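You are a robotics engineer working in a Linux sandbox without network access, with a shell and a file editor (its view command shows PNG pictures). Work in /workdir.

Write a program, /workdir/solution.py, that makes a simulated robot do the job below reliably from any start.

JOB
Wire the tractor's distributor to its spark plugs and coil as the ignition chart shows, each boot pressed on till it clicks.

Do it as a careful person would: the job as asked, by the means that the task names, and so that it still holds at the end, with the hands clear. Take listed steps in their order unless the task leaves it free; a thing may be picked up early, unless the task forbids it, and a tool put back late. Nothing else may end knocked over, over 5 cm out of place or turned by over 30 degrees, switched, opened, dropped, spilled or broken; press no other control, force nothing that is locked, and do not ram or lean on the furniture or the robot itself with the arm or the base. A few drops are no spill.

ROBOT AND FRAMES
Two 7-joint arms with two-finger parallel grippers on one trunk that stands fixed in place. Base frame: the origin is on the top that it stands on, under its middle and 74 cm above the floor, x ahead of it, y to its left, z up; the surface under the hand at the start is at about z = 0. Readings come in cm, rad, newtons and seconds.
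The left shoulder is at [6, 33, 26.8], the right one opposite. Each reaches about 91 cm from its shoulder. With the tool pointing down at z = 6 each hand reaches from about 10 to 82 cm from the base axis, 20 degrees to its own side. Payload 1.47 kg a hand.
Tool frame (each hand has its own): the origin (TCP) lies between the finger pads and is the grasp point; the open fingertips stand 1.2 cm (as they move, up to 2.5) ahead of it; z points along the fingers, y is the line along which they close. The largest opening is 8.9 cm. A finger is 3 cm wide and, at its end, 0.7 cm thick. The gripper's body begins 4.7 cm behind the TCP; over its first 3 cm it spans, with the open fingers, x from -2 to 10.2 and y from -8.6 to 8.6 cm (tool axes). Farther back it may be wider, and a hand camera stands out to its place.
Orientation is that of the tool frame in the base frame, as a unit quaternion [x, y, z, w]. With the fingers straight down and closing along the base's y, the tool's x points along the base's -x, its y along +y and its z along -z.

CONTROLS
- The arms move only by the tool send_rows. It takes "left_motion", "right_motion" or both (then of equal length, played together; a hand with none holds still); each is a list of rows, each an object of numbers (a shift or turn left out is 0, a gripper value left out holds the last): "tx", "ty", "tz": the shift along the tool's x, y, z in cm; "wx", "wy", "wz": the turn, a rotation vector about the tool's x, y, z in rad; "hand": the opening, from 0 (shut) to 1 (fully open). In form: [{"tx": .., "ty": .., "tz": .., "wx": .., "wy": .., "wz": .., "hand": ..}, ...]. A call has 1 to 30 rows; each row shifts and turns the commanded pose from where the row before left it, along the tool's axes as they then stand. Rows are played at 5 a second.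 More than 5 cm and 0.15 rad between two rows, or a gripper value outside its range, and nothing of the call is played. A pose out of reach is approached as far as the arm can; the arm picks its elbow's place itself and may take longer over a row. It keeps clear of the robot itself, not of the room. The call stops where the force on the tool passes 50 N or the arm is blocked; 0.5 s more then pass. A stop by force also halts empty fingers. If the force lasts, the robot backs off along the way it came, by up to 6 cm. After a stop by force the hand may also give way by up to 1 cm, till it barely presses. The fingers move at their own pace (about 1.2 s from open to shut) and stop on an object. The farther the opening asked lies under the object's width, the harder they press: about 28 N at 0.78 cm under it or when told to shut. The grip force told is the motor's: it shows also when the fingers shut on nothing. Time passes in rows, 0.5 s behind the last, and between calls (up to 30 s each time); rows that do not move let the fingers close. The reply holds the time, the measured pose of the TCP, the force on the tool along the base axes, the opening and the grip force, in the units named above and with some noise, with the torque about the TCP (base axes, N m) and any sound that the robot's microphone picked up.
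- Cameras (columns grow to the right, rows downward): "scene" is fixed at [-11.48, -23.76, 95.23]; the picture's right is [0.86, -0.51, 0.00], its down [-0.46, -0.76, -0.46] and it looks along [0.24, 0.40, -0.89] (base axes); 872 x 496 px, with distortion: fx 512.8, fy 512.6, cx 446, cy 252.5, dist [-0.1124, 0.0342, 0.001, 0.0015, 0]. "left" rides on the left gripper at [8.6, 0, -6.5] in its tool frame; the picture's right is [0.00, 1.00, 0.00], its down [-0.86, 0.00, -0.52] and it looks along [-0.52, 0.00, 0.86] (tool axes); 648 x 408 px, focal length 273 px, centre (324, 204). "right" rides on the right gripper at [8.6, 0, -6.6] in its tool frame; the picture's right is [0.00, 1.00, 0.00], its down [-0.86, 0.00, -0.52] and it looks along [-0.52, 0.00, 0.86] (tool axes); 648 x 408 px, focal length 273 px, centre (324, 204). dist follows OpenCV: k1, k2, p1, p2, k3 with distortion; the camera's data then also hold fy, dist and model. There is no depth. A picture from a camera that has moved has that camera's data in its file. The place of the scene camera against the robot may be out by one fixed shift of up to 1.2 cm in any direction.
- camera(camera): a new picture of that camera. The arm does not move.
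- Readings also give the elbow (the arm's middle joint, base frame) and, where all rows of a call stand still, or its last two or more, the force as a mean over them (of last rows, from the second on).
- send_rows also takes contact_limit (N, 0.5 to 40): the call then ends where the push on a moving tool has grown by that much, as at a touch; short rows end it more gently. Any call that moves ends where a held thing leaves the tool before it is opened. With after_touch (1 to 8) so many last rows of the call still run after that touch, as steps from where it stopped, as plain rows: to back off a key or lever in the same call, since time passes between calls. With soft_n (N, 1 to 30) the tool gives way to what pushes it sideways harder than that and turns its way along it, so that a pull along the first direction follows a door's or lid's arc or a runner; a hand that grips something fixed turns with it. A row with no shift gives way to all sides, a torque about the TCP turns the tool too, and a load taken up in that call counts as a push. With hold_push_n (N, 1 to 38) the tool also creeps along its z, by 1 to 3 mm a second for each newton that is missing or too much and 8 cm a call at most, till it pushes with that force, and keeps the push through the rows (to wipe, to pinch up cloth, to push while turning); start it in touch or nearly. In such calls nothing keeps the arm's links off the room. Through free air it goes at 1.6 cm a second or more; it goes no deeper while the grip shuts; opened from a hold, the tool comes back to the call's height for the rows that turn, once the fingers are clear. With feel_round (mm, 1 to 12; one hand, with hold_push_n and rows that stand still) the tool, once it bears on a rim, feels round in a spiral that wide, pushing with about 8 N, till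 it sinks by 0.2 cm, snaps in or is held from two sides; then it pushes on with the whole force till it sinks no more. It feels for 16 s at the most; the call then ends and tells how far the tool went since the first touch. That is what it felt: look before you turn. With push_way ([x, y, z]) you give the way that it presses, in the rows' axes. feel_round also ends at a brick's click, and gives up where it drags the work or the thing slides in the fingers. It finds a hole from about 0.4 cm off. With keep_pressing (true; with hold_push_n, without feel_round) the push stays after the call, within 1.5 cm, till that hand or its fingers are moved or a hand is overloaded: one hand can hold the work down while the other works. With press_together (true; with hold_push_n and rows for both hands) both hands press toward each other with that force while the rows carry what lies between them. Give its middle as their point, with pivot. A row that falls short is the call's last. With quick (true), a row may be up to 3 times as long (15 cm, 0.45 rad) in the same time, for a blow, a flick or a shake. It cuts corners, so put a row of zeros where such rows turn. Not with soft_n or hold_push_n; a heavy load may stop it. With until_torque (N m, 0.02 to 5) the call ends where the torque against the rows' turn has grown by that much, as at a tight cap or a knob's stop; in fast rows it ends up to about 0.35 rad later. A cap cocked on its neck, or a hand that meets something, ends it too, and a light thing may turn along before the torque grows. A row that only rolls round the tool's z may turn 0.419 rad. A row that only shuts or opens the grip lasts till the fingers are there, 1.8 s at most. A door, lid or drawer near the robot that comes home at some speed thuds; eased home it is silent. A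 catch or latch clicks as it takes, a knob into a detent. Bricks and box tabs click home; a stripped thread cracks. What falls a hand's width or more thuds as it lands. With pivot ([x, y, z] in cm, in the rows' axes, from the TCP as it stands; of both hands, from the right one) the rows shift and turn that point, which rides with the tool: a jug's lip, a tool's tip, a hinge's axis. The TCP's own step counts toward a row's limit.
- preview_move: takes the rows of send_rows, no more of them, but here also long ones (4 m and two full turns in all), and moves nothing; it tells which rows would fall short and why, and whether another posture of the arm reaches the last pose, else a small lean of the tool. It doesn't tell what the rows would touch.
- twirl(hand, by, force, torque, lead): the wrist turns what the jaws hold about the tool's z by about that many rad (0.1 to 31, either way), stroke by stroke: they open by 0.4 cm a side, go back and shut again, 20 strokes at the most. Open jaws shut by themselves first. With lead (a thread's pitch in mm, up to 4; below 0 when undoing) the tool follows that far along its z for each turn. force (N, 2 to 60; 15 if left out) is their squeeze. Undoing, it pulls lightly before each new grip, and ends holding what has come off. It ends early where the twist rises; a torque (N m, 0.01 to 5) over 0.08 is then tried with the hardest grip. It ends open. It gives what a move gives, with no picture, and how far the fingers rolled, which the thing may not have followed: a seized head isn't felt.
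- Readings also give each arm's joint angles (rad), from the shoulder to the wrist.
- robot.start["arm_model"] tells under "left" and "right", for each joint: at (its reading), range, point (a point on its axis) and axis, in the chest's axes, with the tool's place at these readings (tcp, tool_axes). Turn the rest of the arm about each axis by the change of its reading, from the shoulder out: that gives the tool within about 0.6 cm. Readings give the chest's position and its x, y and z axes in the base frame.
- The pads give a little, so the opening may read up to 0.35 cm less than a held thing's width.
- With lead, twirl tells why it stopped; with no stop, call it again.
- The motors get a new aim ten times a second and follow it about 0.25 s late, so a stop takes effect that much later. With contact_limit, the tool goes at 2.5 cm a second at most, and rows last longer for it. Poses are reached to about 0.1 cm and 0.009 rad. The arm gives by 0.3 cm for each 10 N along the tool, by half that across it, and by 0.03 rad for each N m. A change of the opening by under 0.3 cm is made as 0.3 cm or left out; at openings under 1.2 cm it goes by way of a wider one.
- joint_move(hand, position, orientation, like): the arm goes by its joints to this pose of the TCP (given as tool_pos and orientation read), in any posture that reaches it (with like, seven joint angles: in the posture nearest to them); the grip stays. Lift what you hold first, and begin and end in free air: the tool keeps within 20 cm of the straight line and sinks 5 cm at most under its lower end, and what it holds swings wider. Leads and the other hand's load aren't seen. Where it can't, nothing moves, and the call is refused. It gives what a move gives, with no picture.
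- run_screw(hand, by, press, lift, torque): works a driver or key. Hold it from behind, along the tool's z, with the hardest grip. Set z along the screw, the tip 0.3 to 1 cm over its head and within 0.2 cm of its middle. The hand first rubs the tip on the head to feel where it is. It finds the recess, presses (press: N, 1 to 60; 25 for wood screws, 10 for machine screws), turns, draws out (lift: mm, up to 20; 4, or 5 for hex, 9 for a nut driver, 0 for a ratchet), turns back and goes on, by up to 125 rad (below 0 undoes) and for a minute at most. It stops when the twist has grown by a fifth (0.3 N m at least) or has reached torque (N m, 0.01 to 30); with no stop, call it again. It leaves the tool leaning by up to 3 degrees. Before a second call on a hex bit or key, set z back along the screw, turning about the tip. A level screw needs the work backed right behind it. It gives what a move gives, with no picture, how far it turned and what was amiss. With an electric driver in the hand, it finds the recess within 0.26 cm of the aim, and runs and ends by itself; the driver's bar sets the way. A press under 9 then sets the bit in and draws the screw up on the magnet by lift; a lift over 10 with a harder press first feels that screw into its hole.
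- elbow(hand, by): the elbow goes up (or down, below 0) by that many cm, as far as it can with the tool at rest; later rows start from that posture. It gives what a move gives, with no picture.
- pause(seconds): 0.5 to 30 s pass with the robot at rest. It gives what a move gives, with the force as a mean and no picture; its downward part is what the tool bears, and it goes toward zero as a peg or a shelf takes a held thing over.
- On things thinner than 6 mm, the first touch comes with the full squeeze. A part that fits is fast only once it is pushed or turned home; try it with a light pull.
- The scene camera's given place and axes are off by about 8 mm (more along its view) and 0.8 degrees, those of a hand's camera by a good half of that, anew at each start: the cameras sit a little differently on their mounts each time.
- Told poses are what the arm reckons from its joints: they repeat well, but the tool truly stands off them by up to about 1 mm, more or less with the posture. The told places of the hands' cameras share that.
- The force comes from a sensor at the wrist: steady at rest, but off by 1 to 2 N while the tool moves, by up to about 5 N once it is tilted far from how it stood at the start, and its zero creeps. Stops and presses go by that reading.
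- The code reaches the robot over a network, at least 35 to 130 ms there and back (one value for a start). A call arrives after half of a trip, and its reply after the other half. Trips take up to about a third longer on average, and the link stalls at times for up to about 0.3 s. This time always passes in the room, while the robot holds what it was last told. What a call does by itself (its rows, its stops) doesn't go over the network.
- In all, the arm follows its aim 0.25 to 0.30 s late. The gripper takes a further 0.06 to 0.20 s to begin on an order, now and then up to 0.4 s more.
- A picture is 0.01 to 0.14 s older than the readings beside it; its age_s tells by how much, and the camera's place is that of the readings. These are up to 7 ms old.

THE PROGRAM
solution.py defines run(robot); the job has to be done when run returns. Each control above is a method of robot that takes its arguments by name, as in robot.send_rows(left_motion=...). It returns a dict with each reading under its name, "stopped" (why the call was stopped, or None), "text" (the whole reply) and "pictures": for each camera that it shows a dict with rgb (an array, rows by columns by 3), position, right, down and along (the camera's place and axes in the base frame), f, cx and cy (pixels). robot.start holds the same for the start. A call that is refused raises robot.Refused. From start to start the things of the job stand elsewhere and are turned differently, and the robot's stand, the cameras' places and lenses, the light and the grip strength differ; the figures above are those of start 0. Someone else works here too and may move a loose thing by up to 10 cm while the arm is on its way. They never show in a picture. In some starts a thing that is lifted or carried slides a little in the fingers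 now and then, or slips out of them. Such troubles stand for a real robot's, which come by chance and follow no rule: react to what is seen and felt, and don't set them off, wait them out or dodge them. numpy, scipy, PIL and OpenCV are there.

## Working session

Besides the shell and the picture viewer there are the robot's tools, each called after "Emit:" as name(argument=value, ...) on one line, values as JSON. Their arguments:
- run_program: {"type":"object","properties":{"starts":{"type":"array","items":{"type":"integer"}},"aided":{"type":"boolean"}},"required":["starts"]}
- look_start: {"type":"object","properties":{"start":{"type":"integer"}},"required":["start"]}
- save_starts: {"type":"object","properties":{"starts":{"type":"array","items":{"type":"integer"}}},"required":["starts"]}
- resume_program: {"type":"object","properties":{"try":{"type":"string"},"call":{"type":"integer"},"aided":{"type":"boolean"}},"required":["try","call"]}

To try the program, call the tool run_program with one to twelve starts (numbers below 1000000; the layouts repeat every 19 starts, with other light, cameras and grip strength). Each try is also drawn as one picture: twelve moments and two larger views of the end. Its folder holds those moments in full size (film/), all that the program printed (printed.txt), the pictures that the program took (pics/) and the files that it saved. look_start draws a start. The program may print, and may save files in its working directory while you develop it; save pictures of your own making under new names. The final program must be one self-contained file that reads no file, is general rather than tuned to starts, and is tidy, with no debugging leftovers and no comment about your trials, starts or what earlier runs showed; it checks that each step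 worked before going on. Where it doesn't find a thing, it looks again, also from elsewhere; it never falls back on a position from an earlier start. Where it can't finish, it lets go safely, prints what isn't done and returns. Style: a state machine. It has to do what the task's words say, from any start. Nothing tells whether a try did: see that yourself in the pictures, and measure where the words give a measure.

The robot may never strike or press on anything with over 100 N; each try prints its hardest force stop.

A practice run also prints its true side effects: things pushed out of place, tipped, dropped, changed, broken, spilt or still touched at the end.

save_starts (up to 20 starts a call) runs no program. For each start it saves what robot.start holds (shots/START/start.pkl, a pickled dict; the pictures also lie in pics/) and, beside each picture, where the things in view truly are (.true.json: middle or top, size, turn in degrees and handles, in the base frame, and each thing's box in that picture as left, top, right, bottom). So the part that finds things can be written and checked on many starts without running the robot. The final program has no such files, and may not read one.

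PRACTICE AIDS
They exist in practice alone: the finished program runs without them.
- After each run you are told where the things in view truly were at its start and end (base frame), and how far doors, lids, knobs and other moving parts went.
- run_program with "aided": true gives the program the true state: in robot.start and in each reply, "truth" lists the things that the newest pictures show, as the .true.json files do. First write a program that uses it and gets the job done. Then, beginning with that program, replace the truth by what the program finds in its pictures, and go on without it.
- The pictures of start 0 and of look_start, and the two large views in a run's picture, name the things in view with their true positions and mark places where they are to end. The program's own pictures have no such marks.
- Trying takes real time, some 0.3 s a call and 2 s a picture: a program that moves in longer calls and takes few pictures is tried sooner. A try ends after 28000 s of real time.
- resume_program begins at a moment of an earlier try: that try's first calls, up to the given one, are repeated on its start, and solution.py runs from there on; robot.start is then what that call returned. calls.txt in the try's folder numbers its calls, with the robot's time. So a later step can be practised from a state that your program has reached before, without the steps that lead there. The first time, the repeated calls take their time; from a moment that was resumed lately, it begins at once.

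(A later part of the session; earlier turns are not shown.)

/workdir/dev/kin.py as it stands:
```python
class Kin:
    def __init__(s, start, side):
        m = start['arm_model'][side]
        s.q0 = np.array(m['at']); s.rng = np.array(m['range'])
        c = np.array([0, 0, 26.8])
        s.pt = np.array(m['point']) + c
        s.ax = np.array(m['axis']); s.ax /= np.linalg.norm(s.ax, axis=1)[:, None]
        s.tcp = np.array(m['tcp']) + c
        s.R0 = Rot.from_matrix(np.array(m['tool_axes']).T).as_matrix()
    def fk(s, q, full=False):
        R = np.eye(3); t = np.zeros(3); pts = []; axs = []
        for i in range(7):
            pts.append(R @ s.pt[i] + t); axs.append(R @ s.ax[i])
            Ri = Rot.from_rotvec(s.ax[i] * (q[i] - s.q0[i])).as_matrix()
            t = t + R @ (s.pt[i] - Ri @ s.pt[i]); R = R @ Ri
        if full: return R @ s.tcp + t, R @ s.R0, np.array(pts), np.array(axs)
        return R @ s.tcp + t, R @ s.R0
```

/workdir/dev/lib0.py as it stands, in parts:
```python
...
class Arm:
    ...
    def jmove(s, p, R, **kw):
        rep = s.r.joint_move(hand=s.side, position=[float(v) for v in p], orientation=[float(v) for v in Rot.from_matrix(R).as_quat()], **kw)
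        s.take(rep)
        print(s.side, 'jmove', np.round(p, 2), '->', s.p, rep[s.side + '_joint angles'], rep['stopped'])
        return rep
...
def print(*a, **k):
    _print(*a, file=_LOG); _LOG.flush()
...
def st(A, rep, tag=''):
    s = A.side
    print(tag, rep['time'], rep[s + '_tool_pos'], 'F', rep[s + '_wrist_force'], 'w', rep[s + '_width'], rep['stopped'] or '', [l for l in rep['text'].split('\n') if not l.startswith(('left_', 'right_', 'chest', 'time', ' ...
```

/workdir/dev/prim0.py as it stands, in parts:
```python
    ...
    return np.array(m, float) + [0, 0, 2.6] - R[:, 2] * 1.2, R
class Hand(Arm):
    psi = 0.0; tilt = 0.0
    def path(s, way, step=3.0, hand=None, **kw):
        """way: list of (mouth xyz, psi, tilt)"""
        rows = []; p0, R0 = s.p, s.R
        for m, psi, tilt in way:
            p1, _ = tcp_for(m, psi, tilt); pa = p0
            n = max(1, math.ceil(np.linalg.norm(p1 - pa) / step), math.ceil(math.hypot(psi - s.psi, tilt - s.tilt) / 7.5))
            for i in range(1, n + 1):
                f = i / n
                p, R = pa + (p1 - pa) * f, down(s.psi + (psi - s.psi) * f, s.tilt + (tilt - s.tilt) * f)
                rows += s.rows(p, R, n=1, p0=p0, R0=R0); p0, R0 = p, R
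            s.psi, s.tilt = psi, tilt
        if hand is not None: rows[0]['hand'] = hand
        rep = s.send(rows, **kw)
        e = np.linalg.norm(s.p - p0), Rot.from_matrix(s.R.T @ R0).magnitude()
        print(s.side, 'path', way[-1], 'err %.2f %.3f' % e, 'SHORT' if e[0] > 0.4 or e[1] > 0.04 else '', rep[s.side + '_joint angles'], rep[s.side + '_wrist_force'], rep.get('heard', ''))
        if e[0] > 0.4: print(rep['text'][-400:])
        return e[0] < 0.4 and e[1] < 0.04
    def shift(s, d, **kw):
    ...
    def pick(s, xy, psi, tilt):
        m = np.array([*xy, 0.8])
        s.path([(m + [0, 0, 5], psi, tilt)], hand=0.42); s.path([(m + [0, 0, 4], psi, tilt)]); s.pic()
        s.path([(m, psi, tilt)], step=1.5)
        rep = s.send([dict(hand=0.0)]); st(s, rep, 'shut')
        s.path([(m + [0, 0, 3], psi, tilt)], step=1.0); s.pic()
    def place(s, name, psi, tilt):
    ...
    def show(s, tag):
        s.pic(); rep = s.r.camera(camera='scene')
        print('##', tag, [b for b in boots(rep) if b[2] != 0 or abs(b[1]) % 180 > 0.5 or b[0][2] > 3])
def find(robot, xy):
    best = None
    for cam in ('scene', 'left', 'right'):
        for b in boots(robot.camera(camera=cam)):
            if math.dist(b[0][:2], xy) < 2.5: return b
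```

```bash
cd /workdir; sed -i "/if e\[0\] > 0.4: print(rep/d; s/        return e\[0\] < 0.4 and e\[1\] < 0.04/        if e[0] > 1: raise Short()\n        return True/; s/^class Hand(Arm):/class Short(Exception): pass\nclass Hand(Arm):/" dev/prim0.py
sed -i "s/'left joints', 'truth'))/'left joints', 'truth', 'head'))/; s/'pictures', 'stopped'))/'pictures', 'stopped', 'head'))/" dev/lib0.py
cat > dev/e8.py <<'E'
def run(robot):
    try: run2(robot)
    except Short: print('short')
def run2(robot):
    L, R = Hand(robot, 'left'), Hand(robot, 'right')
    KL = Kin(robot.start, 'left')
    q = [-2.7, 0.4, 0, 1.5, 0, 1.24, 0]
    L.jmove(*KL.fk(q), like=q)
    R.path([((33, -5, 28), -90, 0), ((33.5, -10, 12), -180, 0)], hand=0.42)
    R.pick((33.5, -10), -180, 0)
    R.path([((28, -2, 12), -150, 0), ((20.2, 6.5, 12), -120, 0)])
    R.place('P4', -120, 0)
    R.path([((16, -6, 18), -180, 0)]); R.show('A1')
    b = find(robot, (2, -10)); print(b)
    R.path([((12, -12, 14), -90, 0), ((1.5, -10, 8), 0, 0)])
    R.pick((1.5, -10), 10, 0)
    R.path([((8, -8, 8), 10, 0), ((14, -2, 14), 10, 0)]); R.show('A2a')
    R.path([((13, 8, 14), 0, 0)]); R.show('A2b')
    R.path([((9.62, 17.38, 13), -45, 0)]); R.show('A2c')
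    R.place('T4', -45, 0)
    R.path([((14, 12, 20), -180, 0)]); R.show('A3')
    R.path([((28, -12, 24), -180, 0)]); R.show('A4')
E
cat dev/lib0.py dev/kin.py dev/prim0.py dev/e8.py > solution.py
```

```text
(no output)
```

Emit:
run_program(starts=[2], aided=true)

```text
start 2: the program ran to its end; ended at 68 s after 62 calls; force stops 0; side effects: none; picture: runs/010_start2/film.png
truly, at the start (base frame, cm): orange ignition lead middle [17.5, 59.0, 1.5]; orange lead boot middle [2.0, 59.0, 2.7], turned 0.0 degrees; orange lead boot middle [33.0, 59.0, 2.7], turned 180.0 degrees; orange ignition lead middle [17.5, 53.0, 1.5]; orange lead boot middle [2.0, 53.0, 2.7], turned 0.0 degrees; orange lead boot middle [33.0, 53.0, 2.7], turned 180.0 degrees; orange ignition lead middle [17.5, 47.0, 1.5]; orange lead boot middle [2.0, 47.0, 2.7], turned 0.0 degrees; orange lead boot middle [33.0, 47.0, 2.7], turned 180.0 degrees; orange ignition lead middle [17.5, -10.0, 1.5]; orange lead boot middle [2.0, -10.0, 2.7], turned 0.0 degrees; orange lead boot middle [33.0, -10.0, 2.7], turned -180.0 degrees; blue ignition lead middle [17.5, -16.0, 1.5]; blue lead boot middle [2.0, -16.0, 2.7], turned 0.0 degrees; blue lead boot middle [33.0, -16.0, 2.7], turned -180.0 degrees; ignition chart middle [52.4, 18.1, 13.3], turned -86.0 degrees
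truly, at the end (base frame, cm): orange ignition lead middle [17.5, 59.0, 1.5]; orange lead boot middle [2.0, 59.0, 2.7], turned 0.0 degrees; orange lead boot middle [33.0, 59.0, 2.7], turned 180.0 degrees; orange ignition lead middle [17.5, 53.0, 1.5]; orange lead boot middle [2.0, 53.0, 2.7], turned 0.0 degrees; orange lead boot middle [33.0, 53.0, 2.7], turned 180.0 degrees; orange ignition lead middle [17.5, 47.0, 1.5]; orange lead boot middle [2.0, 47.0, 2.7], turned 0.0 degrees; orange lead boot middle [33.0, 47.0, 2.7], turned 180.0 degrees; orange ignition lead middle [16.0, 6.3, 7.9]; orange lead boot middle [10.0, 17.1, 9.7], turned -38.0 degrees; orange lead boot middle [20.0, 6.1, 9.9], turned -120.0 degrees; blue ignition lead middle [17.5, -16.0, 1.5]; blue lead boot middle [2.0, -16.0, 2.7], turned 0.0 degrees; blue lead boot middle [33.0, -16.0, 2.7], turned -180.0 degrees; ignition chart middle [52.4, 18.1, 13.3], turned -86.0 degrees
```

```bash
cd /workdir; cut -c1-220 runs/010_start2/log.txt; ls runs/010_start2/pics/*.png | xargs -n1 basename | tr '\n' ' '
```

```text
left jmove [-47.16  58.13  23.33] -> [-47.14  58.13  23.32] [-2.632, 0.4, -0.082, 1.503, 0.031, 1.239, -0.016] None
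right path ((33.5, -10, 12), -180, 0) err 0.02 0.007  [0.387, -0.295, 0.305, 2.545, 0.106, 0.88, 0.614] [-0.4, -0.2, 0.0] 
right path (array([ 33.5, -10. ,   5.8]), -180, 0) err 0.06 0.007  [0.377, -0.148, 0.325, 2.618, 0.084, 0.67, 0.632] [-0.1, -0.4, 0.1] 
right path (array([ 33.5, -10. ,   4.8]), -180, 0) err 0.04 0.009  [0.374, -0.119, 0.328, 2.63, 0.072, 0.625, 0.634] [-0.1, -0.2, -0.3] 
right path (array([ 33.5, -10. ,   0.8]), -180, 0) err 0.11 0.006  [0.36, 0.009, 0.337, 2.648, -0.016, 0.487, 0.712] [-0.1, -0.2, 0.0] 
shut 14.0 [33.51, -9.98, 4.69] F [-0.3, -0.3, -0.1] w 1.76   
right path (array([ 33.5, -10. ,   3.8]), -180, 0) err 0.03 0.006  [0.367, -0.089, 0.337, 2.635, 0.044, 0.59, 0.668] [0.0, -0.4, -0.7] 
right path ((20.2, 6.5, 12), -120, 0) err 0.19 0.010  [0.675, -0.093, 0.538, 2.339, 0.072, 0.878, 0.117] [0.5, 0.0, -0.2] 
right path (array([20.2,  6.5, 11.4]), -120, 0) err 0.06 0.004  [0.675, -0.073, 0.546, 2.344, 0.047, 0.864, 0.143] [0.3, -0.2, -0.3] 
right path (array([20.2,  6.5, 10.6]), -120, 0) err 0.04 0.004  [0.675, -0.056, 0.548, 2.354, 0.035, 0.836, 0.152] [0.2, -0.2, -0.5] 
right path (array([20.2,  6.5,  9.2]), -120, 0) err 0.12 0.007  [0.675, -0.035, 0.55, 2.377, 0.03, 0.789, 0.155] [-0.2, -0.5, 2.3] 
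push 21.9 [20.23, 6.51, 13.05] F [0.4, -2.3, 6.5] w 1.76   
push 22.8 [20.23, 6.52, 12.92] F [-0.2, -4.0, 10.6] w 1.76   
push 23.7 [20.23, 6.47, 12.46] F [-0.1, -3.8, 8.6] w 1.76   
push 24.5 [20.23, 6.5, 12.4] F [-0.9, -5.6, 13.1] w 1.76   
push 25.4 [20.22, 6.5, 12.35] F [-2.0, -8.3, 19.0] w 1.76   
push 26.2 [20.21, 6.5, 12.29] F [-3.1, -10.5, 23.2] w 1.76   
push 27.1 [20.22, 6.52, 11.85] F [-2.3, -9.2, 20.6] w 1.76  ['heard: snap'] {'heard': 'snap'}
open 29.6 [20.23, 6.51, 11.84] F [-0.1, -0.1, -0.1] w 2.64   
right path (array([20.2,  6.5, 12. ]), -120, 0) err 0.36 0.005  [0.675, -0.075, 0.548, 2.337, 0.052, 0.874, 0.141] [-0.2, -0.4, -0.5] 
right path ((16, -6, 18), -180, 0) err 0.21 0.006  [0.632, -0.735, 0.503, 2.625, 0.353, 1.206, 0.892] [-0.7, -0.5, -1.0] 
## A1 [([1.6, -9.7, 2.9], 46.0, 11), ([20.0, 6.1, 9.9], -120.0, 0)]
([1.6, -9.7, 2.9], 46.0, 11)
right path ((1.5, -10, 8), 0, 0) err 0.11 0.008  [1.679, -0.74, 0.099, 2.986, 0.089, 0.892, -1.452] [-0.2, 0.0, -0.1] 
right path (array([  1.5, -10. ,   5.8]), 10, 0) err 0.06 0.009  [1.709, -0.649, 0.07, 3.014, 0.061, 0.784, -1.595] [-0.2, -0.6, -0.4] 
right path (array([  1.5, -10. ,   4.8]), 10, 0) err 0.09 0.005  [1.709, -0.623, 0.068, 3.032, 0.065, 0.731, -1.597] [-0.3, -0.4, 0.1] 
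right path (array([  1.5, -10. ,   0.8]), 10, 0) err 0.07 0.007  [1.703, -0.428, 0.087, 3.07, 0.063, 0.496, -1.588] [-0.4, -0.4, -0.1] 
shut 44.0 [1.55, -9.97, 4.59] F [-0.4, -0.2, 0.2] w 1.79   
right path (array([  1.5, -10. ,   3.8]), 10, 0) err 0.05 0.005  [1.709, -0.585, 0.073, 3.047, 0.065, 0.674, -1.6] [-0.7, -0.7, -0.5] 
right path ((14, -2, 14), 10, 0) err 0.12 0.007  [1.485, -0.454, -0.161, 2.621, -0.086, 0.976, -1.923] [-1.0, -0.2, -0.1] 
## A2a [([14.3, -1.8, 16.0], 25.0, 5), ([20.0, 6.1, 9.9], -120.0, 0)]
right path ((13, 8, 14), 0, 0) err 0.13 0.008  [1.499, -0.119, -0.093, 2.323, -0.014, 0.935, -1.733] [-0.8, -0.7, -0.5] 
## A2b [([13.2, 8.1, 16.0], 16.0, 4)]
right path ((9.62, 17.38, 13), -45, 0) err 0.11 0.002  [1.522, 0.18, -0.026, 2.0, 0.005, 0.96, -0.864] [-0.6, -0.4, -0.5] 
## A2c [([10.0, 17.2, 15.0], -30.0, 4), ([20.0, 6.1, 9.9], -120.0, 0)]
right path (array([ 9.62, 17.38, 11.1 ]), -45, 0) err 0.10 0.002  [1.592, 0.202, -0.098, 2.026, 0.024, 0.913, -0.873] [-0.7, -0.8, -0.3] 
right path (array([ 9.62, 17.38, 10.3 ]), -45, 0) err 0.09 0.002  [1.588, 0.218, -0.094, 2.035, 0.026, 0.89, -0.873] [-0.5, -0.4, -0.4] 
right path (array([ 9.62, 17.38,  8.9 ]), -45, 0) err 0.09 0.002  [1.583, 0.237, -0.089, 2.049, 0.028, 0.855, -0.876] [-0.5, -0.7, 0.3] 
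push 56.0 [9.67, 17.44, 12.71] F [-0.6, -1.9, 4.5] w 1.79   
push 56.9 [9.68, 17.44, 12.68] F [-0.6, -5.1, 9.5] w 1.79   
push 57.8 [9.69, 17.41, 12.08] F [-0.5, -4.6, 6.5] w 1.79   
push 58.6 [9.69, 17.4, 12.07] F [-0.8, -6.2, 10.5] w 1.79   
push 59.5 [9.69, 17.4, 12.01] F [-0.8, -8.7, 15.2] w 1.79   
push 60.4 [9.72, 17.41, 11.94] F [-1.0, -11.1, 20.1] w 1.79   
push 61.2 [9.72, 17.44, 11.89] F [-1.3, -13.7, 24.9] w 1.79   
push 62.1 [9.73, 17.44, 11.85] F [-0.8, -17.2, 29.8] w 1.79   
push 63.0 [9.61, 17.46, 11.1] F [-1.7, -11.2, 20.6] w 1.76  ['heard: snap'] {'heard': 'snap'}
open 65.5 [9.61, 17.46, 11.09] F [0.0, -0.1, 0.1] w 2.68   
right path (array([ 9.62, 17.38, 11.7 ]), -45, 0) err 0.60 0.002 SHORT [1.566, 0.201, -0.07, 2.03, 0.017, 0.909, -0.871] [-0.4, -0.4, -0.2] 
right path ((14, 12, 20), -180, 0) err 10.48 2.208 SHORT [1.571, 0.187, -0.082, 2.03, 0.017, 0.93, -0.728] [0.1, -0.5, 0.1] 
short
000_left.png 000_right.png 000_scene.png 006_right.png 011_right.png 014_right.png 031_right.png 032_scene.png 033_scene.png 038_right.png 043_right.png 045_right.png 046_scene.png 048_right.png 049_scene.png 051_right.png 052_scene.png 054_right.png 
```

```bash
cd /workdir; ls; ls dev runs; cat dev/lib0.py dev/kin.py dev/prim0.py dev/e8.py
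```

```text
dev
pics
runs
shots
solution.py
start0
tri0.py
v
dev:
ba0.py
e1.py
e2.py
e3.py
e4.py
e5.py
e6.py
e7.py
e8.py
kin.py
len0.py
lib0.py
mont.py
prim0.py
vis0.py

runs:
002_start0
003_start0
004_start0
005_start0
006_start0
006_start16
006_start9
007_start0
008_start0
009_start2
010_start2
import math, pickle
import numpy as np
from scipy.spatial.transform import Rotation as Rot

def down(yaw, tilt=0.0):
    return (Rot.from_euler('z', yaw, degrees=True) * Rot.from_euler('y', 180 + tilt, degrees=True)).as_matrix()

class Arm:
    def __init__(s, robot, side):
        s.r, s.side = robot, side
        s.take(robot.start)
    def take(s, rep):
        s.rep = rep
        s.p = np.array(rep[s.side + '_tool_pos'], float)
        s.R = Rot.from_quat(rep[s.side + '_orientation']).as_matrix()
    def rows(s, p, R, step=4.0, turn=0.13, n=None, p0=None, R0=None):
        p0 = s.p if p0 is None else p0; R0 = s.R if R0 is None else R0
        p = np.array(p, float)
        w = Rot.from_matrix(R0.T @ R).as_rotvec()
        n = n or max(1, math.ceil(np.linalg.norm(p - p0) / step), math.ceil(np.linalg.norm(w) / turn))
        out = []
        for i in range(n):
            Ri = R0 @ Rot.from_rotvec(w * i / n).as_matrix()
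            t = Ri.T @ (p - p0) / n
            out.append(dict(tx=t[0], ty=t[1], tz=t[2], wx=w[0] / n, wy=w[1] / n, wz=w[2] / n))
        return [{k: float(v) for k, v in r.items()} for r in out]
    def send(s, rows, **kw):
        for i in range(0, len(rows), 30):
            rep = s.r.send_rows(**{s.side + '_motion': rows[i:i + 30]}, **kw)
            s.take(rep)
            if rep['stopped']:
                print('STOP', rep['stopped']); break
        return rep
    def go(s, p, R=None, hand=None, step=4.0, **kw):
        R = s.R if R is None else R
        rows = s.rows(p, R, step)
        if hand is not None: rows[0]['hand'] = hand
        rep = s.send(rows, **kw)
        print(s.side, 'go', np.round(p, 2), '->', s.p, 'rot err %.3f' % Rot.from_matrix(s.R.T @ R).magnitude(), rep[s.side + '_joint angles'], rep[s.side + '_wrist_force'])
        return rep
    def jmove(s, p, R, **kw):
        rep = s.r.joint_move(hand=s.side, position=[float(v) for v in p], orientation=[float(v) for v in Rot.from_matrix(R).as_quat()], **kw)
        s.take(rep)
        print(s.side, 'jmove', np.round(p, 2), '->', s.p, rep[s.side + '_joint angles'], rep['stopped'])
        return rep
    def preview(s, *poses):
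        rows = []; p0, R0 = s.p, s.R
        for p, R in poses:
            rows += s.rows(p, R, n=1, p0=p0, R0=R0); p0, R0 = np.array(p, float), R
        return s.r.preview_move(**{s.side + '_motion': rows})
    def pic(s):
        return s.r.camera(camera=s.side)['pictures'][s.side]
_LOG = open('log.txt', 'w')
_print = print
def print(*a, **k):
    _print(*a, file=_LOG); _LOG.flush()
def boots(rep, f=lambda c: True):
    return [(t['centre'], t.get('yaw'), t.get('tilt')) for t in rep.get('truth', []) if 'boot' in t['name'] and f(t['centre'])]
def st(A, rep, tag=''):
    s = A.side
    print(tag, rep['time'], rep[s + '_tool_pos'], 'F', rep[s + '_wrist_force'], 'w', rep[s + '_width'], rep['stopped'] or '', [l for l in rep['text'].split('\n') if not l.startswith(('left_', 'right_', 'chest', 'time', 'right joints', 'left joints', 'truth', 'head'))] or '', {k: v for k, v in rep.items() if not k.startswith(('left', 'right', 'chest', 'time', 'truth', 'text', 'pictures', 'stopped', 'head'))} or '')
class Kin:
    def __init__(s, start, side):
        m = start['arm_model'][side]
        s.q0 = np.array(m['at']); s.rng = np.array(m['range'])
        c = np.array([0, 0, 26.8])
        s.pt = np.array(m['point']) + c
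        s.ax = np.array(m['axis']); s.ax /= np.linalg.norm(s.ax, axis=1)[:, None]
        s.tcp = np.array(m['tcp']) + c
        s.R0 = Rot.from_matrix(np.array(m['tool_axes']).T).as_matrix()
    def fk(s, q, full=False):
        R = np.eye(3); t = np.zeros(3); pts = []; axs = []
        for i in range(7):
            pts.append(R @ s.pt[i] + t); axs.append(R @ s.ax[i])
            Ri = Rot.from_rotvec(s.ax[i] * (q[i] - s.q0[i])).as_matrix()
            t = t + R @ (s.pt[i] - Ri @ s.pt[i]); R = R @ Ri
        if full: return R @ s.tcp + t, R @ s.R0, np.array(pts), np.array(axs)
        return R @ s.tcp + t, R @ s.R0
TERM = dict(T1=(4.38, 22.62, 7.7), T3=(9.62, 22.62, 7.7), T4=(9.62, 17.38, 7.7), T2=(4.38, 17.38, 7.7), TC=(7, 20, 7.7), CO=(9, 3, 9.2),
            P1=(20.2, 33.5, 8), P2=(20.2, 24.5, 8), P3=(20.2, 15.5, 8), P4=(20.2, 6.5, 8))
def tcp_for(m, psi, tilt):
    R = down(psi, tilt)
    return np.array(m, float) + [0, 0, 2.6] - R[:, 2] * 1.2, R
class Short(Exception): pass
class Hand(Arm):
    psi = 0.0; tilt = 0.0
    def path(s, way, step=3.0, hand=None, **kw):
        """way: list of (mouth xyz, psi, tilt)"""
        rows = []; p0, R0 = s.p, s.R
        for m, psi, tilt in way:
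            p1, _ = tcp_for(m, psi, tilt); pa = p0
            n = max(1, math.ceil(np.linalg.norm(p1 - pa) / step), math.ceil(math.hypot(psi - s.psi, tilt - s.tilt) / 7.5))
            for i in range(1, n + 1):
                f = i / n
                p, R = pa + (p1 - pa) * f, down(s.psi + (psi - s.psi) * f, s.tilt + (tilt - s.tilt) * f)
                rows += s.rows(p, R, n=1, p0=p0, R0=R0); p0, R0 = p, R
            s.psi, s.tilt = psi, tilt
        if hand is not None: rows[0]['hand'] = hand
        rep = s.send(rows, **kw)
        e = np.linalg.norm(s.p - p0), Rot.from_matrix(s.R.T @ R0).magnitude()
        print(s.side, 'path', way[-1], 'err %.2f %.3f' % e, 'SHORT' if e[0] > 0.4 or e[1] > 0.04 else '', rep[s.side + '_joint angles'], rep[s.side + '_wrist_force'], rep.get('heard', ''))
        if e[0] > 1: raise Short()
        return True
    def shift(s, d, **kw):
        t = s.R.T @ np.array(d, float)
        return s.send([dict(tx=float(t[0]), ty=float(t[1]), tz=float(t[2]))], **kw)
    def pick(s, xy, psi, tilt):
        m = np.array([*xy, 0.8])
        s.path([(m + [0, 0, 5], psi, tilt)], hand=0.42); s.path([(m + [0, 0, 4], psi, tilt)]); s.pic()
        s.path([(m, psi, tilt)], step=1.5)
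        rep = s.send([dict(hand=0.0)]); st(s, rep, 'shut')
        s.path([(m + [0, 0, 3], psi, tilt)], step=1.0); s.pic()
    def place(s, name, psi, tilt):
        m = np.array(TERM[name])
        s.path([(m + [0, 0, 3.4], psi, tilt)]); s.pic()
        s.path([(m + [0, 0, 2.6], psi, tilt)])
        s.path([(m + [0, 0, 1.2], psi, tilt)], step=0.5)
        for i in range(12):
            rep = s.shift([0, 0, -0.3]); st(s, rep, 'push')
            if rep.get('heard') or rep[s.side + '_wrist_force'][2] > 38: break
        rep = s.shift([0, 0, 0.5])
        rep = s.send([dict(hand=0.3)]); st(s, rep, 'open')
        s.path([(m + [0, 0, 4], psi, tilt)], step=1.5)
    def show(s, tag):
        s.pic(); rep = s.r.camera(camera='scene')
        print('##', tag, [b for b in boots(rep) if b[2] != 0 or abs(b[1]) % 180 > 0.5 or b[0][2] > 3])
def find(robot, xy):
    best = None
    for cam in ('scene', 'left', 'right'):
        for b in boots(robot.camera(camera=cam)):
            if math.dist(b[0][:2], xy) < 2.5: return b
def run(robot):
    try: run2(robot)
    except Short: print('short')
def run2(robot):
    L, R = Hand(robot, 'left'), Hand(robot, 'right')
    KL = Kin(robot.start, 'left')
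    q = [-2.7, 0.4, 0, 1.5, 0, 1.24, 0]
    L.jmove(*KL.fk(q), like=q)
    R.path([((33, -5, 28), -90, 0), ((33.5, -10, 12), -180, 0)], hand=0.42)
    R.pick((33.5, -10), -180, 0)
    R.path([((28, -2, 12), -150, 0), ((20.2, 6.5, 12), -120, 0)])
    R.place('P4', -120, 0)
    R.path([((16, -6, 18), -180, 0)]); R.show('A1')
    b = find(robot, (2, -10)); print(b)
    R.path([((12, -12, 14), -90, 0), ((1.5, -10, 8), 0, 0)])
    R.pick((1.5, -10), 10, 0)
    R.path([((8, -8, 8), 10, 0), ((14, -2, 14), 10, 0)]); R.show('A2a')
    R.path([((13, 8, 14), 0, 0)]); R.show('A2b')
    R.path([((9.62, 17.38, 13), -45, 0)]); R.show('A2c')
    R.place('T4', -45, 0)
    R.path([((14, 12, 20), -180, 0)]); R.show('A3')
    R.path([((28, -12, 24), -180, 0)]); R.show('A4')
```

```bash
cd /workdir; cat dev/vis0.py dev/ba0.py dev/mont.py; ls runs/010_start2 runs/010_start2/pics; cat runs/010_start2/log.txt | head -100
```

```text
import json,cv2,numpy as np
def load(path):
    p=json.load(open(path.replace('.png','.json')))
    for k in('position','right','down','along'): p[k]=np.array(p[k],float)
    p['rgb']=cv2.imread(path)[...,::-1].copy(); return p
def ray(p,u,v):
    if 'dist' in p:
        K=np.array([[p['f'],0,p['cx']],[0,p.get('fy',p['f']),p['cy']],[0,0,1]])
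        x,y=cv2.undistortPoints(np.array([[[u,v]]],float),K,np.array(p['dist'],float))[0,0]
    else: x,y=(u-p['cx'])/p['f'],(v-p['cy'])/p['f']
    r=p['right']*x+p['down']*y+p['along']; return p['position'],r/np.linalg.norm(r)
def tri(rs):
    A=np.zeros((3,3));b=np.zeros(3)
    for o,d in rs:
        M=np.eye(3)-np.outer(d,d);A+=M;b+=M@o
    x=np.linalg.solve(A,b);return x.round(2),[round(float(np.linalg.norm(np.cross(x-o,d))),2) for o,d in rs]
def proj(p,X):
    d=np.asarray(X,float)-p['position']
    z=d@p['along']; return np.stack([p['cx']+p['f']*(d@p['right'])/z,p['cy']+p['f']*(d@p['down'])/z],-1)
import sys,glob; sys.path.insert(0,'dev')
from vis0 import *
from scipy.optimize import least_squares
from scipy.spatial.transform import Rotation as Rot
from scipy import ndimage as ndi
def tips(rgb):
    R,G,B=cv2.split(cv2.GaussianBlur(rgb.astype(np.float32),(0,0),0.6))
    y=np.maximum((G-B)-0.5*np.abs(R-1.3*G),0)
    n=(G-B)/(G+B+30)
    s=cv2.GaussianBlur(y,(0,0),1.0)
    th=s-cv2.morphologyEx(s,cv2.MORPH_OPEN,cv2.getStructuringElement(cv2.MORPH_ELLIPSE,(17,17)))
    pk=(s==cv2.dilate(s,np.ones((7,7))))&(th>10)&(n>0.2)
    out=[]
    for v,u in zip(*np.nonzero(pk)):
        if min(u,v,rgb.shape[1]-1-u,rgb.shape[0]-1-v)<10: continue
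        w=(np.sqrt(y*np.maximum(n,0)))[v-10:v+11,u-10:u+11]
        top=cv2.GaussianBlur(w,(0,0),0.8)[8:13,8:13].max()
        lab,_=ndi.label(w>0.62*top); m=lab==lab[10,10]
        if lab[10,10]==0 or m[0].any() or m[-1].any() or m[:,0].any() or m[:,-1].any(): continue
        ww=np.clip((w/top-0.5)/0.25,0,1)*ndi.binary_dilation(m)
        cv_,cu=ndi.center_of_mass(ww)
        out.append((u-10+cu,v-10+cv_,ww.sum(),th[v,u]))
    return np.array(out).reshape(-1,4)
def corr(p,c):
    M=np.stack([p['right'],p['down'],p['along']],1)
    return p['position']+M@c[:3], M@Rot.from_rotvec(c[3:6]).as_matrix()
def prj(p,c,X):
    o,M=corr(p,c); d=(X-o)@M
    return np.stack([p['cx']+p['f']*d[...,0]/d[...,2],p['cy']+p['f']*d[...,1]/d[...,2]],-1)
X0=np.array([[4.7,22.9,10.8],[9.8,22.9,10.8],[9.8,17.8,10.8],[4.7,17.8,10.8],[7.3,20.3,10.8],[9,3.6,11.5],[20.1,32.8,11],[20.1,24.3,11],[20.1,15.7,11],[20.1,7.1,11]])
def ba(pics):
    det=[tips(p['rgb']) for p in pics]; c=np.zeros(6); X=X0.copy()
    for gate in (14,8,4,3):
        obs=[]
        for i,p in enumerate(pics):
            uv=prj(p,c,X)
            if not len(det[i]): continue
            D=np.linalg.norm(uv[:,None]-det[i][None,:,:2],axis=2)
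            for k in range(len(X)):
                j=D[k].argmin()
                if D[k,j]<gate and D[:,j].argmin()==k: obs.append((i,k,*det[i][j,:2]))
        obs=np.array(obs)
        def res(z):
            c=z[:6];X=z[6:].reshape(-1,3);r=[]
            for i,p in enumerate(pics):
                o=obs[obs[:,0]==i]
                r.append((prj(p,c,X[o[:,1].astype(int)])-o[:,2:]).ravel())
            return np.concatenate(r+[c[:3]/0.8,c[3:]/0.016,(X-X0).ravel()/10])
        s=least_squares(res,np.r_[c,X.ravel()],loss='soft_l1',f_scale=0.7); c=s.x[:6];X=s.x[6:].reshape(-1,3)
    r=s.fun[:2*len(obs)].reshape(-1,2)
    print(' n',len(obs),'rms %.2f'%np.sqrt((r**2).mean()),'c',c[:3].round(2),np.degrees(c[3:]).round(2),'sd',(np.sqrt(np.diag(np.linalg.inv(s.jac.T@s.jac)))[:9]*0.5).round(3))
    print('  per-view mean',[r[obs[:,0]==i].mean(0).round(1).tolist() for i in range(len(pics)) if (obs[:,0]==i).any()])
    print('  ',X.round(2).tolist()); return c,X
if __name__=='__main__':
  for s in (0,9,16):
    for side in ('right','left'):
        pics=[load(f) for f in sorted(glob.glob(f'runs/006_start{s}/pics/*{side}.png'))]
        pics=pics[1:8] if side=='right' else pics[3:]
        print(s,side); ba(pics)
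import sys,cv2,numpy as np,os
def mont(files,out,cols=2,scale=1.0):
    ims=[]
    for f in files:
        im=cv2.imread(f) if isinstance(f,str) else f
        im=cv2.resize(im,None,fx=scale,fy=scale,interpolation=cv2.INTER_CUBIC if scale>1 else cv2.INTER_AREA)
        if isinstance(f,str): cv2.putText(im,os.path.basename(f)[:-4],(5,18),0,0.6,(0,255,255),2)
        ims.append(im)
    h=max(i.shape[0] for i in ims);w=max(i.shape[1] for i in ims)
    ims=[np.pad(i,((0,h-i.shape[0]),(0,w-i.shape[1]),(0,0))) for i in ims]
    while len(ims)%cols: ims.append(np.zeros_like(ims[0]))
    cv2.imwrite(out,np.vstack([np.hstack(ims[i:i+cols]) for i in range(0,len(ims),cols)]))
if __name__=='__main__':
    mont(sys.argv[4:],sys.argv[1],int(sys.argv[2]),float(sys.argv[3]))
runs/010_start2:
calls.txt
film
film.png
log.txt
pics
printed.txt
solution.py

runs/010_start2/pics:
000_left.json
000_left.png
000_right.json
000_right.png
000_scene.json
000_scene.png
006_right.json
006_right.png
011_right.json
011_right.png
014_right.json
014_right.png
031_right.json
031_right.png
032_scene.json
032_scene.png
033_scene.json
033_scene.png
038_right.json
038_right.png
043_right.json
043_right.png
045_right.json
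045_right.png
046_scene.json
046_scene.png
048_right.json
048_right.png
049_scene.json
049_scene.png
051_right.json
051_right.png
052_scene.json
052_scene.png
054_right.json
054_right.png
left jmove [-47.16  58.13  23.33] -> [-47.14  58.13  23.32] [-2.632, 0.4, -0.082, 1.503, 0.031, 1.239, -0.016] None
right path ((33.5, -10, 12), -180, 0) err 0.02 0.007  [0.387, -0.295, 0.305, 2.545, 0.106, 0.88, 0.614] [-0.4, -0.2, 0.0] 
right path (array([ 33.5, -10. ,   5.8]), -180, 0) err 0.06 0.007  [0.377, -0.148, 0.325, 2.618, 0.084, 0.67, 0.632] [-0.1, -0.4, 0.1] 
right path (array([ 33.5, -10. ,   4.8]), -180, 0) err 0.04 0.009  [0.374, -0.119, 0.328, 2.63, 0.072, 0.625, 0.634] [-0.1, -0.2, -0.3] 
right path (array([ 33.5, -10. ,   0.8]), -180, 0) err 0.11 0.006  [0.36, 0.009, 0.337, 2.648, -0.016, 0.487, 0.712] [-0.1, -0.2, 0.0] 
shut 14.0 [33.51, -9.98, 4.69] F [-0.3, -0.3, -0.1] w 1.76   
right path (array([ 33.5, -10. ,   3.8]), -180, 0) err 0.03 0.006  [0.367, -0.089, 0.337, 2.635, 0.044, 0.59, 0.668] [0.0, -0.4, -0.7] 
right path ((20.2, 6.5, 12), -120, 0) err 0.19 0.010  [0.675, -0.093, 0.538, 2.339, 0.072, 0.878, 0.117] [0.5, 0.0, -0.2] 
right path (array([20.2,  6.5, 11.4]), -120, 0) err 0.06 0.004  [0.675, -0.073, 0.546, 2.344, 0.047, 0.864, 0.143] [0.3, -0.2, -0.3] 
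right path (array([20.2,  6.5, 10.6]), -120, 0) err 0.04 0.004  [0.675, -0.056, 0.548, 2.354, 0.035, 0.836, 0.152] [0.2, -0.2, -0.5] 
right path (array([20.2,  6.5,  9.2]), -120, 0) err 0.12 0.007  [0.675, -0.035, 0.55, 2.377, 0.03, 0.789, 0.155] [-0.2, -0.5, 2.3] 
push 21.9 [20.23, 6.51, 13.05] F [0.4, -2.3, 6.5] w 1.76   
push 22.8 [20.23, 6.52, 12.92] F [-0.2, -4.0, 10.6] w 1.76   
push 23.7 [20.23, 6.47, 12.46] F [-0.1, -3.8, 8.6] w 1.76   
push 24.5 [20.23, 6.5, 12.4] F [-0.9, -5.6, 13.1] w 1.76   
push 25.4 [20.22, 6.5, 12.35] F [-2.0, -8.3, 19.0] w 1.76   
push 26.2 [20.21, 6.5, 12.29] F [-3.1, -10.5, 23.2] w 1.76   
push 27.1 [20.22, 6.52, 11.85] F [-2.3, -9.2, 20.6] w 1.76  ['heard: snap'] {'heard': 'snap'}
open 29.6 [20.23, 6.51, 11.84] F [-0.1, -0.1, -0.1] w 2.64   
right path (array([20.2,  6.5, 12. ]), -120, 0) err 0.36 0.005  [0.675, -0.075, 0.548, 2.337, 0.052, 0.874, 0.141] [-0.2, -0.4, -0.5] 
right path ((16, -6, 18), -180, 0) err 0.21 0.006  [0.632, -0.735, 0.503, 2.625, 0.353, 1.206, 0.892] [-0.7, -0.5, -1.0] 
## A1 [([1.6, -9.7, 2.9], 46.0, 11), ([20.0, 6.1, 9.9], -120.0, 0)]
([1.6, -9.7, 2.9], 46.0, 11)
right path ((1.5, -10, 8), 0, 0) err 0.11 0.008  [1.679, -0.74, 0.099, 2.986, 0.089, 0.892, -1.452] [-0.2, 0.0, -0.1] 
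right path (array([  1.5, -10. ,   5.8]), 10, 0) err 0.06 0.009  [1.709, -0.649, 0.07, 3.014, 0.061, 0.784, -1.595] [-0.2, -0.6, -0.4] 
right path (array([  1.5, -10. ,   4.8]), 10, 0) err 0.09 0.005  [1.709, -0.623, 0.068, 3.032, 0.065, 0.731, -1.597] [-0.3, -0.4, 0.1] 
right path (array([  1.5, -10. ,   0.8]), 10, 0) err 0.07 0.007  [1.703, -0.428, 0.087, 3.07, 0.063, 0.496, -1.588] [-0.4, -0.4, -0.1] 
shut 44.0 [1.55, -9.97, 4.59] F [-0.4, -0.2, 0.2] w 1.79   
right path (array([  1.5, -10. ,   3.8]), 10, 0) err 0.05 0.005  [1.709, -0.585, 0.073, 3.047, 0.065, 0.674, -1.6] [-0.7, -0.7, -0.5] 
right path ((14, -2, 14), 10, 0) err 0.12 0.007  [1.485, -0.454, -0.161, 2.621, -0.086, 0.976, -1.923] [-1.0, -0.2, -0.1] 
## A2a [([14.3, -1.8, 16.0], 25.0, 5), ([20.0, 6.1, 9.9], -120.0, 0)]
right path ((13, 8, 14), 0, 0) err 0.13 0.008  [1.499, -0.119, -0.093, 2.323, -0.014, 0.935, -1.733] [-0.8, -0.7, -0.5] 
## A2b [([13.2, 8.1, 16.0], 16.0, 4)]
right path ((9.62, 17.38, 13), -45, 0) err 0.11 0.002  [1.522, 0.18, -0.026, 2.0, 0.005, 0.96, -0.864] [-0.6, -0.4, -0.5] 
## A2c [([10.0, 17.2, 15.0], -30.0, 4), ([20.0, 6.1, 9.9], -120.0, 0)]
right path (array([ 9.62, 17.38, 11.1 ]), -45, 0) err 0.10 0.002  [1.592, 0.202, -0.098, 2.026, 0.024, 0.913, -0.873] [-0.7, -0.8, -0.3] 
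right path (array([ 9.62, 17.38, 10.3 ]), -45, 0) err 0.09 0.002  [1.588, 0.218, -0.094, 2.035, 0.026, 0.89, -0.873] [-0.5, -0.4, -0.4] 
right path (array([ 9.62, 17.38,  8.9 ]), -45, 0) err 0.09 0.002  [1.583, 0.237, -0.089, 2.049, 0.028, 0.855, -0.876] [-0.5, -0.7, 0.3] 
push 56.0 [9.67, 17.44, 12.71] F [-0.6, -1.9, 4.5] w 1.79   
push 56.9 [9.68, 17.44, 12.68] F [-0.6, -5.1, 9.5] w 1.79   
push 57.8 [9.69, 17.41, 12.08] F [-0.5, -4.6, 6.5] w 1.79   
push 58.6 [9.69, 17.4, 12.07] F [-0.8, -6.2, 10.5] w 1.79   
push 59.5 [9.69, 17.4, 12.01] F [-0.8, -8.7, 15.2] w 1.79   
push 60.4 [9.72, 17.41, 11.94] F [-1.0, -11.1, 20.1] w 1.79   
push 61.2 [9.72, 17.44, 11.89] F [-1.3, -13.7, 24.9] w 1.79   
push 62.1 [9.73, 17.44, 11.85] F [-0.8, -17.2, 29.8] w 1.79   
push 63.0 [9.61, 17.46, 11.1] F [-1.7, -11.2, 20.6] w 1.76  ['heard: snap'] {'heard': 'snap'}
open 65.5 [9.61, 17.46, 11.09] F [0.0, -0.1, 0.1] w 2.68   
right path (array([ 9.62, 17.38, 11.7 ]), -45, 0) err 0.60 0.002 SHORT [1.566, 0.201, -0.07, 2.03, 0.017, 0.909, -0.871] [-0.4, -0.4, -0.2] 
right path ((14, 12, 20), -180, 0) err 10.48 2.208 SHORT [1.571, 0.187, -0.082, 2.03, 0.017, 0.93, -0.728] [0.1, -0.5, 0.1] 
short
```

```bash
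cd /workdir; P=runs/010_start2/pics; python3 dev/mont.py v/m1.png 2 1.0 $P/032_scene.png $P/046_scene.png $P/049_scene.png $P/052_scene.png; python3 dev/mont.py v/m2.png 3 1.0 $P/006_right.png $P/011_right.png $P/014_right.png $P/031_right.png $P/038_right.png $P/043_right.png $P/045_right.png $P/051_right.png $P/054_right.png
```

```text
(no output)
```

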